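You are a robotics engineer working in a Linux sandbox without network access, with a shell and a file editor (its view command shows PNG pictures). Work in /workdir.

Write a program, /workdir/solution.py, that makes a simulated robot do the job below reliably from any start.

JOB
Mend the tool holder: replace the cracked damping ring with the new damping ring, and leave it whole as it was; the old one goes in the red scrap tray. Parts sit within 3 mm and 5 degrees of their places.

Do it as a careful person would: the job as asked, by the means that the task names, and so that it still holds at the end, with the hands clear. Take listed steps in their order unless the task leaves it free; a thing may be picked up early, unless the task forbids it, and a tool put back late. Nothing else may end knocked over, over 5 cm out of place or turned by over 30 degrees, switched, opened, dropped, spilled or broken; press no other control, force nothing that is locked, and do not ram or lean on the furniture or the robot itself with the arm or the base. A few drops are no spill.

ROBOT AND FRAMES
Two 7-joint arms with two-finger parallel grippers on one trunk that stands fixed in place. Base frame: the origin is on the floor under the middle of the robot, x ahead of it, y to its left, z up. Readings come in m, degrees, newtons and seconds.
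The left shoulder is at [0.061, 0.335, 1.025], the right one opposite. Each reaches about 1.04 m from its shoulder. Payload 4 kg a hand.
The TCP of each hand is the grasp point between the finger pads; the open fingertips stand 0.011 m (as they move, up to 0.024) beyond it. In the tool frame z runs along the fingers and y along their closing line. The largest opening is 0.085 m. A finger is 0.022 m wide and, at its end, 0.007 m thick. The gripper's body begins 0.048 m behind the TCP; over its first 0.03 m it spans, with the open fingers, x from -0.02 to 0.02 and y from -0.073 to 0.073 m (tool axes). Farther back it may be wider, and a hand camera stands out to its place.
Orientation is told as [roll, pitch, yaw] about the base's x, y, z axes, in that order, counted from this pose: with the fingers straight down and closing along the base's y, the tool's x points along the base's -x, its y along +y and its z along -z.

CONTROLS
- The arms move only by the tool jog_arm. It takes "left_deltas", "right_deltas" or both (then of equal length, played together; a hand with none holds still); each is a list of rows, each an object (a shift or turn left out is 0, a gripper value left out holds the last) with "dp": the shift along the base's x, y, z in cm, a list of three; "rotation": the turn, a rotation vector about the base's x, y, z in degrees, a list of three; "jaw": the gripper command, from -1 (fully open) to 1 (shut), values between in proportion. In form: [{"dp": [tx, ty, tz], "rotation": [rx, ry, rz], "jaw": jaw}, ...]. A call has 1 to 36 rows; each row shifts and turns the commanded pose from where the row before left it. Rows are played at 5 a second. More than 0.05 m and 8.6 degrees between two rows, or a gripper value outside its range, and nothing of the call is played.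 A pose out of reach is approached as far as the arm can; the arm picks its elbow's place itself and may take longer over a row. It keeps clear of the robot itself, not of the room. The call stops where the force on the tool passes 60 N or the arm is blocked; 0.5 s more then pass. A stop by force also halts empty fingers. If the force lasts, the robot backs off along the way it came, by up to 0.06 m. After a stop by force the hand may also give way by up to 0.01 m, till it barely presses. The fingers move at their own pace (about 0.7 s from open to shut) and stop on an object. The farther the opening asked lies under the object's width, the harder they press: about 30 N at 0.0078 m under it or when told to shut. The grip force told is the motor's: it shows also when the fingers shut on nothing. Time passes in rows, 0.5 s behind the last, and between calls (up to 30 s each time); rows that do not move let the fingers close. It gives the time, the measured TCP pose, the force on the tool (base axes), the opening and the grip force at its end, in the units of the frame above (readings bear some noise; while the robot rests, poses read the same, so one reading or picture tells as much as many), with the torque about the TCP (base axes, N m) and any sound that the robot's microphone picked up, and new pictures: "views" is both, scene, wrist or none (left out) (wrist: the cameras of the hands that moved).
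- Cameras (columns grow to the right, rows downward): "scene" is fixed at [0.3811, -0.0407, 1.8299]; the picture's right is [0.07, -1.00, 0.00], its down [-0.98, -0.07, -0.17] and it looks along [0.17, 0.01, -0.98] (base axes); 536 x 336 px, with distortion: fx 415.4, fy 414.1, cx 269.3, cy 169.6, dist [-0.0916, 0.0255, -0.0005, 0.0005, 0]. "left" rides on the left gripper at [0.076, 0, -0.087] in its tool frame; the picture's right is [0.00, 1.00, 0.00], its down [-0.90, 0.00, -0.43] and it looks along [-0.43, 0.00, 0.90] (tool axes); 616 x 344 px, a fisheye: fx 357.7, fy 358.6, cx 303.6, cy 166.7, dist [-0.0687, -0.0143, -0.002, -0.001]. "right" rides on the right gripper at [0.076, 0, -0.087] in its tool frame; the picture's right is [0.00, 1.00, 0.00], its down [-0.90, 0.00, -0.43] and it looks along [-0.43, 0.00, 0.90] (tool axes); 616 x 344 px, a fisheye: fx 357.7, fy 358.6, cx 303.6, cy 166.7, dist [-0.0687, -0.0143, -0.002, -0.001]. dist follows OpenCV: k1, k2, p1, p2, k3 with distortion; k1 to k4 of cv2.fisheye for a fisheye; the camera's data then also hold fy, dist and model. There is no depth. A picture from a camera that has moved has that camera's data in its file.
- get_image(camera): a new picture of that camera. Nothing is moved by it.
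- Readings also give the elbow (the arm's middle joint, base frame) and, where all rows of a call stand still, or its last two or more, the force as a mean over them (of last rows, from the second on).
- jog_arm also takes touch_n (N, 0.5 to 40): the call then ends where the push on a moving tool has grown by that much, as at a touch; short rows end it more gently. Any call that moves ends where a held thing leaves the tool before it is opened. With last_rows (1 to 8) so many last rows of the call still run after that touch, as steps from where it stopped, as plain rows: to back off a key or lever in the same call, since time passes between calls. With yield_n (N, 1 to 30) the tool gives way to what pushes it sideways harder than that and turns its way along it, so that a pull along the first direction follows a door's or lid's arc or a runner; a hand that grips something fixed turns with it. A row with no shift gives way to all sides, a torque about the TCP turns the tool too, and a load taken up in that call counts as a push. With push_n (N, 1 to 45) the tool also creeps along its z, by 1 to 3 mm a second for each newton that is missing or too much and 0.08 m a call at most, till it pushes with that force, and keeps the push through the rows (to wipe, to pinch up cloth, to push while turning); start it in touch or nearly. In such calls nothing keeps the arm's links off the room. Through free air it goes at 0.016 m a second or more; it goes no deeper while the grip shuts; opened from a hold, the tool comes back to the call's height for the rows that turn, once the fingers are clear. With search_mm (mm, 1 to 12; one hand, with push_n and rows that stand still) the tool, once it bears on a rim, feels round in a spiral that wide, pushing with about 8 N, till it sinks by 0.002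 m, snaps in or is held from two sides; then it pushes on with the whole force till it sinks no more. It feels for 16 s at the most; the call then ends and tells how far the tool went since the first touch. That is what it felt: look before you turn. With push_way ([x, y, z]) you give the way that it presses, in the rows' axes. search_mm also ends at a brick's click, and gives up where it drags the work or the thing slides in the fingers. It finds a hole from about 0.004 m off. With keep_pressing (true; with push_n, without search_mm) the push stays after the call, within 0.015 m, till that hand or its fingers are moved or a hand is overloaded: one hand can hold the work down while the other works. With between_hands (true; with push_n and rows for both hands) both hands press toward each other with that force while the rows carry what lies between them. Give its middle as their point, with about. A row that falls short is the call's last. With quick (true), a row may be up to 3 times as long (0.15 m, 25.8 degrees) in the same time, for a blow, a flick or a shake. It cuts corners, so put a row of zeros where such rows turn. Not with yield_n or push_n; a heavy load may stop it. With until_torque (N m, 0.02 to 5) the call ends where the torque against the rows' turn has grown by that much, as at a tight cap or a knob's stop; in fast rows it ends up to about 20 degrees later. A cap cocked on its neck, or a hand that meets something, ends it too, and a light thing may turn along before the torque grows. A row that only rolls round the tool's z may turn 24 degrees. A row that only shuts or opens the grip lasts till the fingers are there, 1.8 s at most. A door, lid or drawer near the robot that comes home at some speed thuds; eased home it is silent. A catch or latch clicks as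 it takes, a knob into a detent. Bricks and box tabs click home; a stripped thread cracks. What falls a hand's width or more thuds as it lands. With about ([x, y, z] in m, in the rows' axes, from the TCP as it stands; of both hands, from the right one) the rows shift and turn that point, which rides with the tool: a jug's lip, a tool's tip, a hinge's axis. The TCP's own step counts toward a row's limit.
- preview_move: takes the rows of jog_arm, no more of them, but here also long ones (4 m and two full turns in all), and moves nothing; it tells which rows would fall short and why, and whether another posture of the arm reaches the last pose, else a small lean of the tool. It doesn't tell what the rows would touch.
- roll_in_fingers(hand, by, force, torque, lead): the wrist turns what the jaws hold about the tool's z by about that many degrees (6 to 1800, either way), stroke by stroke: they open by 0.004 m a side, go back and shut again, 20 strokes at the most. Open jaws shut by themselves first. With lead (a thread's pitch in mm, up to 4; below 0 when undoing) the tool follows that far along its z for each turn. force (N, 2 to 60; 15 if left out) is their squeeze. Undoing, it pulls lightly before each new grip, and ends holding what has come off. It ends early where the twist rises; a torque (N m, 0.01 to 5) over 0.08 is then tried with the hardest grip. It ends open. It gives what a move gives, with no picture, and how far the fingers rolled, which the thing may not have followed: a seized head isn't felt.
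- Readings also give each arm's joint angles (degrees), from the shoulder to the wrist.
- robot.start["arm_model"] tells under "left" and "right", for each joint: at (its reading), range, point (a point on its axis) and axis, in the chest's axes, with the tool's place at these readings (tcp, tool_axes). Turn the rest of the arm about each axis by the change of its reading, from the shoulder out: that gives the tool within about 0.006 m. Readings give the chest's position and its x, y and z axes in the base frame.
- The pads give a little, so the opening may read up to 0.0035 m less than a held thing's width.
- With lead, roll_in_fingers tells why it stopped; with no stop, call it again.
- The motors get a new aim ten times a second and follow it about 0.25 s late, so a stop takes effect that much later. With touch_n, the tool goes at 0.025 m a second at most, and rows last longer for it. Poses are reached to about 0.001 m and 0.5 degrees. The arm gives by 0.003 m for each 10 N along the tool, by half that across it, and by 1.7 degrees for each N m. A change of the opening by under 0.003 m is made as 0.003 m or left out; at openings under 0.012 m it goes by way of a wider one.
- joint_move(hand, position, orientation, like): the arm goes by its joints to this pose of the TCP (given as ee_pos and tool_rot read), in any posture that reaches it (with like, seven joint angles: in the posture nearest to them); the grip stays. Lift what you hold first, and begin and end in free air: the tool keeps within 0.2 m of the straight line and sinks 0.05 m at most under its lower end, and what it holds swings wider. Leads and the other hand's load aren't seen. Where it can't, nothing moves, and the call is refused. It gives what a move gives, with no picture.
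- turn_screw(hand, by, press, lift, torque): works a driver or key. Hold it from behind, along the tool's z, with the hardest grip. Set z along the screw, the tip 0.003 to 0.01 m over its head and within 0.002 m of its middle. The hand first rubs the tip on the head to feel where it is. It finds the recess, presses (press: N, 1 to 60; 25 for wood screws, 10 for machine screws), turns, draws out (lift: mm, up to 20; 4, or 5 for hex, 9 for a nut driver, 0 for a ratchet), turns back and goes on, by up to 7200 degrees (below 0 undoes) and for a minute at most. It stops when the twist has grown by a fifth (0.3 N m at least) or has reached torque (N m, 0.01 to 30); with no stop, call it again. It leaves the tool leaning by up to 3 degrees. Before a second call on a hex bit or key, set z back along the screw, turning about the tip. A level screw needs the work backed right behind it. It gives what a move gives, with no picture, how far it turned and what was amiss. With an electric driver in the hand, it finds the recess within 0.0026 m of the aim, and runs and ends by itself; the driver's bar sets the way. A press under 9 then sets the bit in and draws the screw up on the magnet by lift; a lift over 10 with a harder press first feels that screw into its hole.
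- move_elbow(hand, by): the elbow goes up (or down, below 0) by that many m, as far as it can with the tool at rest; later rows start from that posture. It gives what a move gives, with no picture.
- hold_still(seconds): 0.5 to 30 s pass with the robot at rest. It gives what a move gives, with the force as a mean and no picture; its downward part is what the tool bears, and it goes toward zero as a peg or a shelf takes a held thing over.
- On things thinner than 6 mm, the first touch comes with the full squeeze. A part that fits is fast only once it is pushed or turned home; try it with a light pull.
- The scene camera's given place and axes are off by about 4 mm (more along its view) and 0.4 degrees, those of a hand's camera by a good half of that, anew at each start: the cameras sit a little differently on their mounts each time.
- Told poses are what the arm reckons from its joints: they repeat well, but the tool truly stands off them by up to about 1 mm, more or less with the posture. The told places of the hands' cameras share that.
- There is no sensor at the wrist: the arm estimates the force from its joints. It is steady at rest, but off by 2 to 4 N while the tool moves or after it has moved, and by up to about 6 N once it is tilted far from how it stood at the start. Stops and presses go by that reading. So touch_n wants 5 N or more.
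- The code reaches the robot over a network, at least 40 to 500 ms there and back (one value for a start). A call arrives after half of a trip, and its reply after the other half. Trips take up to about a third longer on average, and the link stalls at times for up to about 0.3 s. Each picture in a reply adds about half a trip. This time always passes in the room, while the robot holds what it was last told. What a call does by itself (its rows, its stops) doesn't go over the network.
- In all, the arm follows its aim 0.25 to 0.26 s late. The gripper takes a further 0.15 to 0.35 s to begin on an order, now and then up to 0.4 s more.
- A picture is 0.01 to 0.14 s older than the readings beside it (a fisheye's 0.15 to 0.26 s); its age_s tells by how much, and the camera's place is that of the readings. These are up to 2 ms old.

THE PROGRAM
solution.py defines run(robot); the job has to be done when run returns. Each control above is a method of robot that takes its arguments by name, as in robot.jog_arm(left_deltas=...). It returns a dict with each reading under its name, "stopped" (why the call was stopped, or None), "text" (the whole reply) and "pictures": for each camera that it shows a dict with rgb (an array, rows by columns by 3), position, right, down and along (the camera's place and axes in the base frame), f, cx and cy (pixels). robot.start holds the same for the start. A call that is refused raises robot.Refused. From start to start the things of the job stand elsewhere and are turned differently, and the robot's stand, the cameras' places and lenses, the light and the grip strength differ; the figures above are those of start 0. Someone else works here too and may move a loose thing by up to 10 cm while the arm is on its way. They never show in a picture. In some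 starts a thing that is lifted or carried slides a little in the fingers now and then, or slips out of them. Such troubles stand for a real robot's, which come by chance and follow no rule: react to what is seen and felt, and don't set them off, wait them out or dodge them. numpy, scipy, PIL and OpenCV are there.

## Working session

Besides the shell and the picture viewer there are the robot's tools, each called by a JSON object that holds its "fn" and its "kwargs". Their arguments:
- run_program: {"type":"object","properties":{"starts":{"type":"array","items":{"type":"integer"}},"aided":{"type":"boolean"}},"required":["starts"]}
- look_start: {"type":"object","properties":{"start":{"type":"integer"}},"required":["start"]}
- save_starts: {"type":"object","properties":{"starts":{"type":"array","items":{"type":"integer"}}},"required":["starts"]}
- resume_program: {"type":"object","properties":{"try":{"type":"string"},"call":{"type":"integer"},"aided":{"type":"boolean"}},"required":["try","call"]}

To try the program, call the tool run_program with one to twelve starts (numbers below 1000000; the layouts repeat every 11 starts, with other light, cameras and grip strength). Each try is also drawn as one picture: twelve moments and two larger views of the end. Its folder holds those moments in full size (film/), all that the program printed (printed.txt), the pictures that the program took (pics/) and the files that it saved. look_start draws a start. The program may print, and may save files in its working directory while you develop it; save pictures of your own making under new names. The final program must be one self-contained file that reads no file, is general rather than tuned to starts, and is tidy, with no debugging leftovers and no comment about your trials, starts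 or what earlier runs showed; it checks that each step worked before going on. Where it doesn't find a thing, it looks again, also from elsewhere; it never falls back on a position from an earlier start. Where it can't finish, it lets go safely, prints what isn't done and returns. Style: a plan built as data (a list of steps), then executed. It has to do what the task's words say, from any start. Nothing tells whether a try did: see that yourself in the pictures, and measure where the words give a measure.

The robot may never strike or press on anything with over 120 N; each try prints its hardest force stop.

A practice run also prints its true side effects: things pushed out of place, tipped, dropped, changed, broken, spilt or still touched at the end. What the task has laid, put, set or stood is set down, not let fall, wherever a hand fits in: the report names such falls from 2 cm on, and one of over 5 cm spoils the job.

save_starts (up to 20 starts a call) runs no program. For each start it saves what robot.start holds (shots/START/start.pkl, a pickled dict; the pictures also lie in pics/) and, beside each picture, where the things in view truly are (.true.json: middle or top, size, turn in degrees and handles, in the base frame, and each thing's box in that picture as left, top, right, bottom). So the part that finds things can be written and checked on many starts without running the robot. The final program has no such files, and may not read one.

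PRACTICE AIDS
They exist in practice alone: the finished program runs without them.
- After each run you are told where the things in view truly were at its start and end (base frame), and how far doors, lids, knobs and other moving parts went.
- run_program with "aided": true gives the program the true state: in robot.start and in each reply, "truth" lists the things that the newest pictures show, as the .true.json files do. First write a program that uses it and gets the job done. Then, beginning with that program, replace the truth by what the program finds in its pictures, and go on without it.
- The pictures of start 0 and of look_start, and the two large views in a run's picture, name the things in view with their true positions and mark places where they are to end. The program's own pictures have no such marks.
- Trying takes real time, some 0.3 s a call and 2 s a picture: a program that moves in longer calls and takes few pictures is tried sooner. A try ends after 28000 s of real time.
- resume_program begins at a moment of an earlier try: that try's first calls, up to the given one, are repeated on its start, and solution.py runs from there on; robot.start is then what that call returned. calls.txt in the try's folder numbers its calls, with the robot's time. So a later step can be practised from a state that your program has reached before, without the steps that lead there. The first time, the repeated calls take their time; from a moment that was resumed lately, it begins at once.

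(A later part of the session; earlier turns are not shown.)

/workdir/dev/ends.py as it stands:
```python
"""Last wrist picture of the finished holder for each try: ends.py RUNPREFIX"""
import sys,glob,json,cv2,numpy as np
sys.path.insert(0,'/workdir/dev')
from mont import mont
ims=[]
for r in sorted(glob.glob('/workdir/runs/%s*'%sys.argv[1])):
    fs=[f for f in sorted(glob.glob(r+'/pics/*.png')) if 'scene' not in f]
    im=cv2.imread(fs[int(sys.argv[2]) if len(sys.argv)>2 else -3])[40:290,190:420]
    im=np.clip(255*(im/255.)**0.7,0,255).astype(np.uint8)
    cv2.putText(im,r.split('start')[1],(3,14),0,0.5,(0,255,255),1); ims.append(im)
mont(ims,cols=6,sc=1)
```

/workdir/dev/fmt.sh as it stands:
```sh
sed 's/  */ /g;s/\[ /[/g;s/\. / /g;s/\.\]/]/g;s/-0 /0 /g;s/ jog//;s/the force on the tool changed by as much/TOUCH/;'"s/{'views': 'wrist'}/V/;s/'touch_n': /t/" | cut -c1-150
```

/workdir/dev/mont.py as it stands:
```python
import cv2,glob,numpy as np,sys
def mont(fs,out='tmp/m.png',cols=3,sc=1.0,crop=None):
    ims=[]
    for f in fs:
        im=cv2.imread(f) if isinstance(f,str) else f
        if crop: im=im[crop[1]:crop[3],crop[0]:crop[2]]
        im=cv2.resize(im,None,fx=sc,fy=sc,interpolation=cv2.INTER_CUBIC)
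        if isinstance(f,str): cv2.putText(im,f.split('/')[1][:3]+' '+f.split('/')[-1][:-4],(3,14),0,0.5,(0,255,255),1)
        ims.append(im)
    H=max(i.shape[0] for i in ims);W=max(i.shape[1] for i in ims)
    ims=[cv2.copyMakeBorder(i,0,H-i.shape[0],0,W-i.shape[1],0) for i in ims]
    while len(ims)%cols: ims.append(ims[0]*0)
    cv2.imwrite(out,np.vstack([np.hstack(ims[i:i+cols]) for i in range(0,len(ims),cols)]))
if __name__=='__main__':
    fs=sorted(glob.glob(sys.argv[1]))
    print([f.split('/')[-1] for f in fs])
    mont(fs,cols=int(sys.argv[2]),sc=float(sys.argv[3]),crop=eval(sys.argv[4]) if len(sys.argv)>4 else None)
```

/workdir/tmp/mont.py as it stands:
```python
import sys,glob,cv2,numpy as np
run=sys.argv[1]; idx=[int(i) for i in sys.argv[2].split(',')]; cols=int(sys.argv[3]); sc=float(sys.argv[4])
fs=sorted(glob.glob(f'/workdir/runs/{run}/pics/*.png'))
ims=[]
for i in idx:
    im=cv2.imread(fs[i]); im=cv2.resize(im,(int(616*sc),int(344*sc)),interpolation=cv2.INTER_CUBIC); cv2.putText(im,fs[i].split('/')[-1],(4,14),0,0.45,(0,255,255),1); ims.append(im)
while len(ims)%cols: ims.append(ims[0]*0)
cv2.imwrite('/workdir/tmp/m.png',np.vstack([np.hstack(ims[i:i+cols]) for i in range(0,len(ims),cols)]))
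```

{"fn": "resume_program", "kwargs": {"try": "065_start92909", "call": 224}}

```text
start 92909: the program ran to its end; ended at 434 s after 13 calls; force stops 0; side effects: holder cap is still touched; picture: runs/066_start92909/film.png
truly, at the start (base frame, m): new damping ring middle [0.562, 0.015, 0.857], turned 50.0 degrees; locking sleeve middle [0.62, 0.14, 0.936], turned -90.0 degrees; dust cap middle [0.62, 0.14, 0.964], turned -90.0 degrees; cracked damping ring middle [0.62, 0.14, 0.912], turned -90.0 degrees; scrap tray top [0.56, 0.275, 0.854], turned -90.0 degrees; red scrap tray middle [0.56, 0.275, 0.861], turned -90.0 degrees; face gear middle [0.655, -0.11, 0.857], turned -90.0 degrees; grease brush middle [0.495, -0.32, 0.858], turned -90.0 degrees; scorched armature middle [0.57, -0.3, 0.871], turned -90.0 degrees
truly, at the end (base frame, m): new damping ring middle [0.62, 0.14, 0.912], turned 52.0 degrees; locking sleeve middle [0.62, 0.139, 0.936], turned -88.0 degrees; dust cap middle [0.62, 0.14, 0.973], turned -94.0 degrees; cracked damping ring middle [0.559, 0.273, 0.861], turned -92.0 degrees; scrap tray top [0.56, 0.275, 0.854], turned -90.0 degrees; red scrap tray middle [0.56, 0.275, 0.861], turned -90.0 degrees; face gear middle [0.655, -0.11, 0.857], turned -90.0 degrees; ball bearing started in its seat middle [0.775, -0.15, 0.872], slid to 0.0 (shut 0.0, open 0.006); motor end shield middle [0.775, -0.15, 0.86], turned -90.0 degrees; press ram middle [0.94, -0.07, 1.042], slid to 0.0 (shut 0.0, open 0.032)
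truly, parts that move: ball bearing started in its seat slides from 0 (shut) to 6 (open) mm: 0 at the start, 0 to 0 on the way, 0 at the end; press ram slides from 0 (shut) to 32 (open) mm: 0 at the start, 0 to 0 on the way, 0 at the end; crank gear in the case turns from 0 (shut) to 360 (open) degrees: -0 at the start, -0 to -0 on the way, -0 at the end; fuse test key slides from 0 (shut) to 2 (open) mm: -0 at the start, -0 to -0 on the way, -0 at the end; press lever turns from 0 (shut) to 140 (open) degrees: -0 at the start, -0 to -0 on the way, -0 at the end; armature tester switch turns from -9 (shut) to 9 (open) degrees: -9 at the start, -9 to -9 on the way, -9 at the end
0.9801 -2.1 None
0.9801 -5.8 None
0.9802 -8.7 None
0.9802 -10.2 None
0.9802 -11.8 None
0.9922 1.1 pop
0.9871 -1.1 None
0.9882 -0.8 None
```

{"fn": "resume_program", "kwargs": {"try": "065_start93010", "call": 212}}

```text
start 93010: the program ran to its end; ended at 329 s after 13 calls; force stops 0; side effects: holder cap is still touched; picture: runs/067_start93010/film.png
truly, at the start (base frame, m): new damping ring middle [0.555, -0.215, 0.857], turned -128.0 degrees; locking sleeve middle [0.62, -0.06, 0.936], turned -90.0 degrees; dust cap middle [0.62, -0.06, 0.964], turned -90.0 degrees; cracked damping ring middle [0.62, -0.06, 0.912], turned -90.0 degrees; scrap tray top [0.56, 0.075, 0.854], turned -90.0 degrees; red scrap tray middle [0.56, 0.075, 0.861], turned -90.0 degrees; face gear middle [0.655, -0.31, 0.857], turned -90.0 degrees; grease brush middle [0.495, -0.52, 0.858], turned -90.0 degrees; scorched armature middle [0.57, -0.5, 0.871], turned -90.0 degrees
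truly, at the end (base frame, m): new damping ring middle [0.62, -0.06, 0.912], turned -143.0 degrees; locking sleeve middle [0.62, -0.06, 0.936], turned -90.0 degrees; dust cap middle [0.62, -0.059, 0.973], turned -90.0 degrees; cracked damping ring middle [0.559, 0.075, 0.861], turned -92.0 degrees; scrap tray top [0.56, 0.075, 0.854], turned -90.0 degrees; red scrap tray middle [0.56, 0.075, 0.861], turned -90.0 degrees; face gear middle [0.655, -0.31, 0.857], turned -90.0 degrees; ball bearing started in its seat middle [0.775, -0.35, 0.872], slid to 0.0 (shut 0.0, open 0.006); motor end shield middle [0.775, -0.35, 0.86], turned -90.0 degrees; press ram middle [0.94, -0.27, 1.042], slid to 0.0 (shut 0.0, open 0.032)
truly, parts that move: ball bearing started in its seat slides from 0 (shut) to 6 (open) mm: 0 at the start, 0 to 0 on the way, 0 at the end; press ram slides from 0 (shut) to 32 (open) mm: 0 at the start, 0 to 0 on the way, 0 at the end; fuse test key slides from 0 (shut) to 2 (open) mm: -0 at the start, -0 to -0 on the way, -0 at the end; armature tester switch turns from -9 (shut) to 9 (open) degrees: -9 at the start, -9 to -9 on the way, -9 at the end
0.9806 -0.1 None
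0.9806 -1.3 None
0.9806 -3.2 None
0.9807 -5.3 None
0.9871 -1.5 pop
0.9872 -2.2 None
0.9878 -1.2 None
0.9886 -1.3 None
```

```bash
cd /workdir && cp dev/main_v062.py solution.py && python3 dev/ends.py 065 && grep -A14 "== take dust cap" runs/063_start9101/log.txt | head -14 | sh dev/fmt.sh | cut -c1-110
```

```text
== take dust cap
 23 62.7 [570.6 -59.3 1009 ] [0 0 -152] F [-1 0 -2] w 60.3 gf 0.1 
 24 63.7 [570.6 -59.4 1008.9] [0 0 -152] F [-1 0 -2] w 60.3 gf 0.0 
 25 65.5 [570.3 -58.9 979.3] [0 0 -152] F [0 -1 0] w 60.3 gf 0.0 {t9} 
 26 67.2 [571 -59.5 980 ] [0 0 -152] F [0 0 0] w 42.2 gf 18.9 
 27 68.6 [571 -59.5 980 ] [0 0 -152] F [0 0 0] w 42.2 gf 19.5 
!! FAULT dust cap 1 4
 29 71.2 [570.9 -58.8 992.6] [0 0 -152] F [1 -2 -0] w 38.9 gf 12.0 the held thing left the tool 
 30 72.6 [570.9 -58.8 992.6] [0 0 -152] F [1 -2 0] w 38.9 gf 12.3 
!! FAULT dust cap 0 5
 32 75.4 [570.5 -58.8 1009.2] [0 0 -152] F [0 -2 -2] w 34.0 gf 0.0 the held thing left the tool 
 33 76.9 [570.5 -58.8 1009.3] [0 0 -152] F [0 -2 -2] w 34.0 gf 0.0 
 34 78.1 [570.5 -58.8 1009.3] [0 0 -152] F [0 -2 -2] w 58.1 gf 0.0 
!! the dust cap slipped out; trying again
```

```bash
cd /workdir && cmp solution.py runs/065_start93111/solution.py && echo "identical to the tested file" && python3 -c "import ast;ast.parse(open('solution.py').read())" && grep -nE "open\(|pickle|truth|start [0-9]|TODO|debug" solution.py; awk 'length>120' solution.py | wc -l; cat runs/06[45]_*/printed.txt | sort | uniq -c
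```

```text
identical to the tested file
0
      1   the dust cap has moved; trying again
      1   the dust cap slipped out; trying again
      1   the fingers missed the new ring; trying again
      1   the locking sleeve has moved; trying again
      1   the locking sleeve slipped out; trying again
      2   the new ring has moved; trying again
     24 The holder is mended and the cracked ring is in the scrap tray.
```

View /workdir/tmp/m.png

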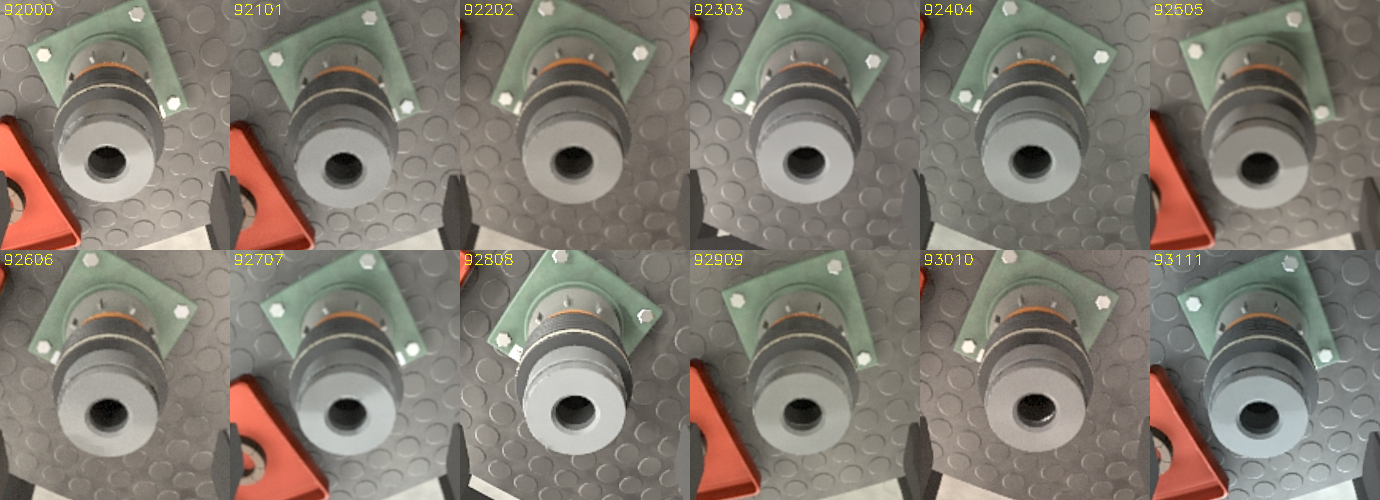

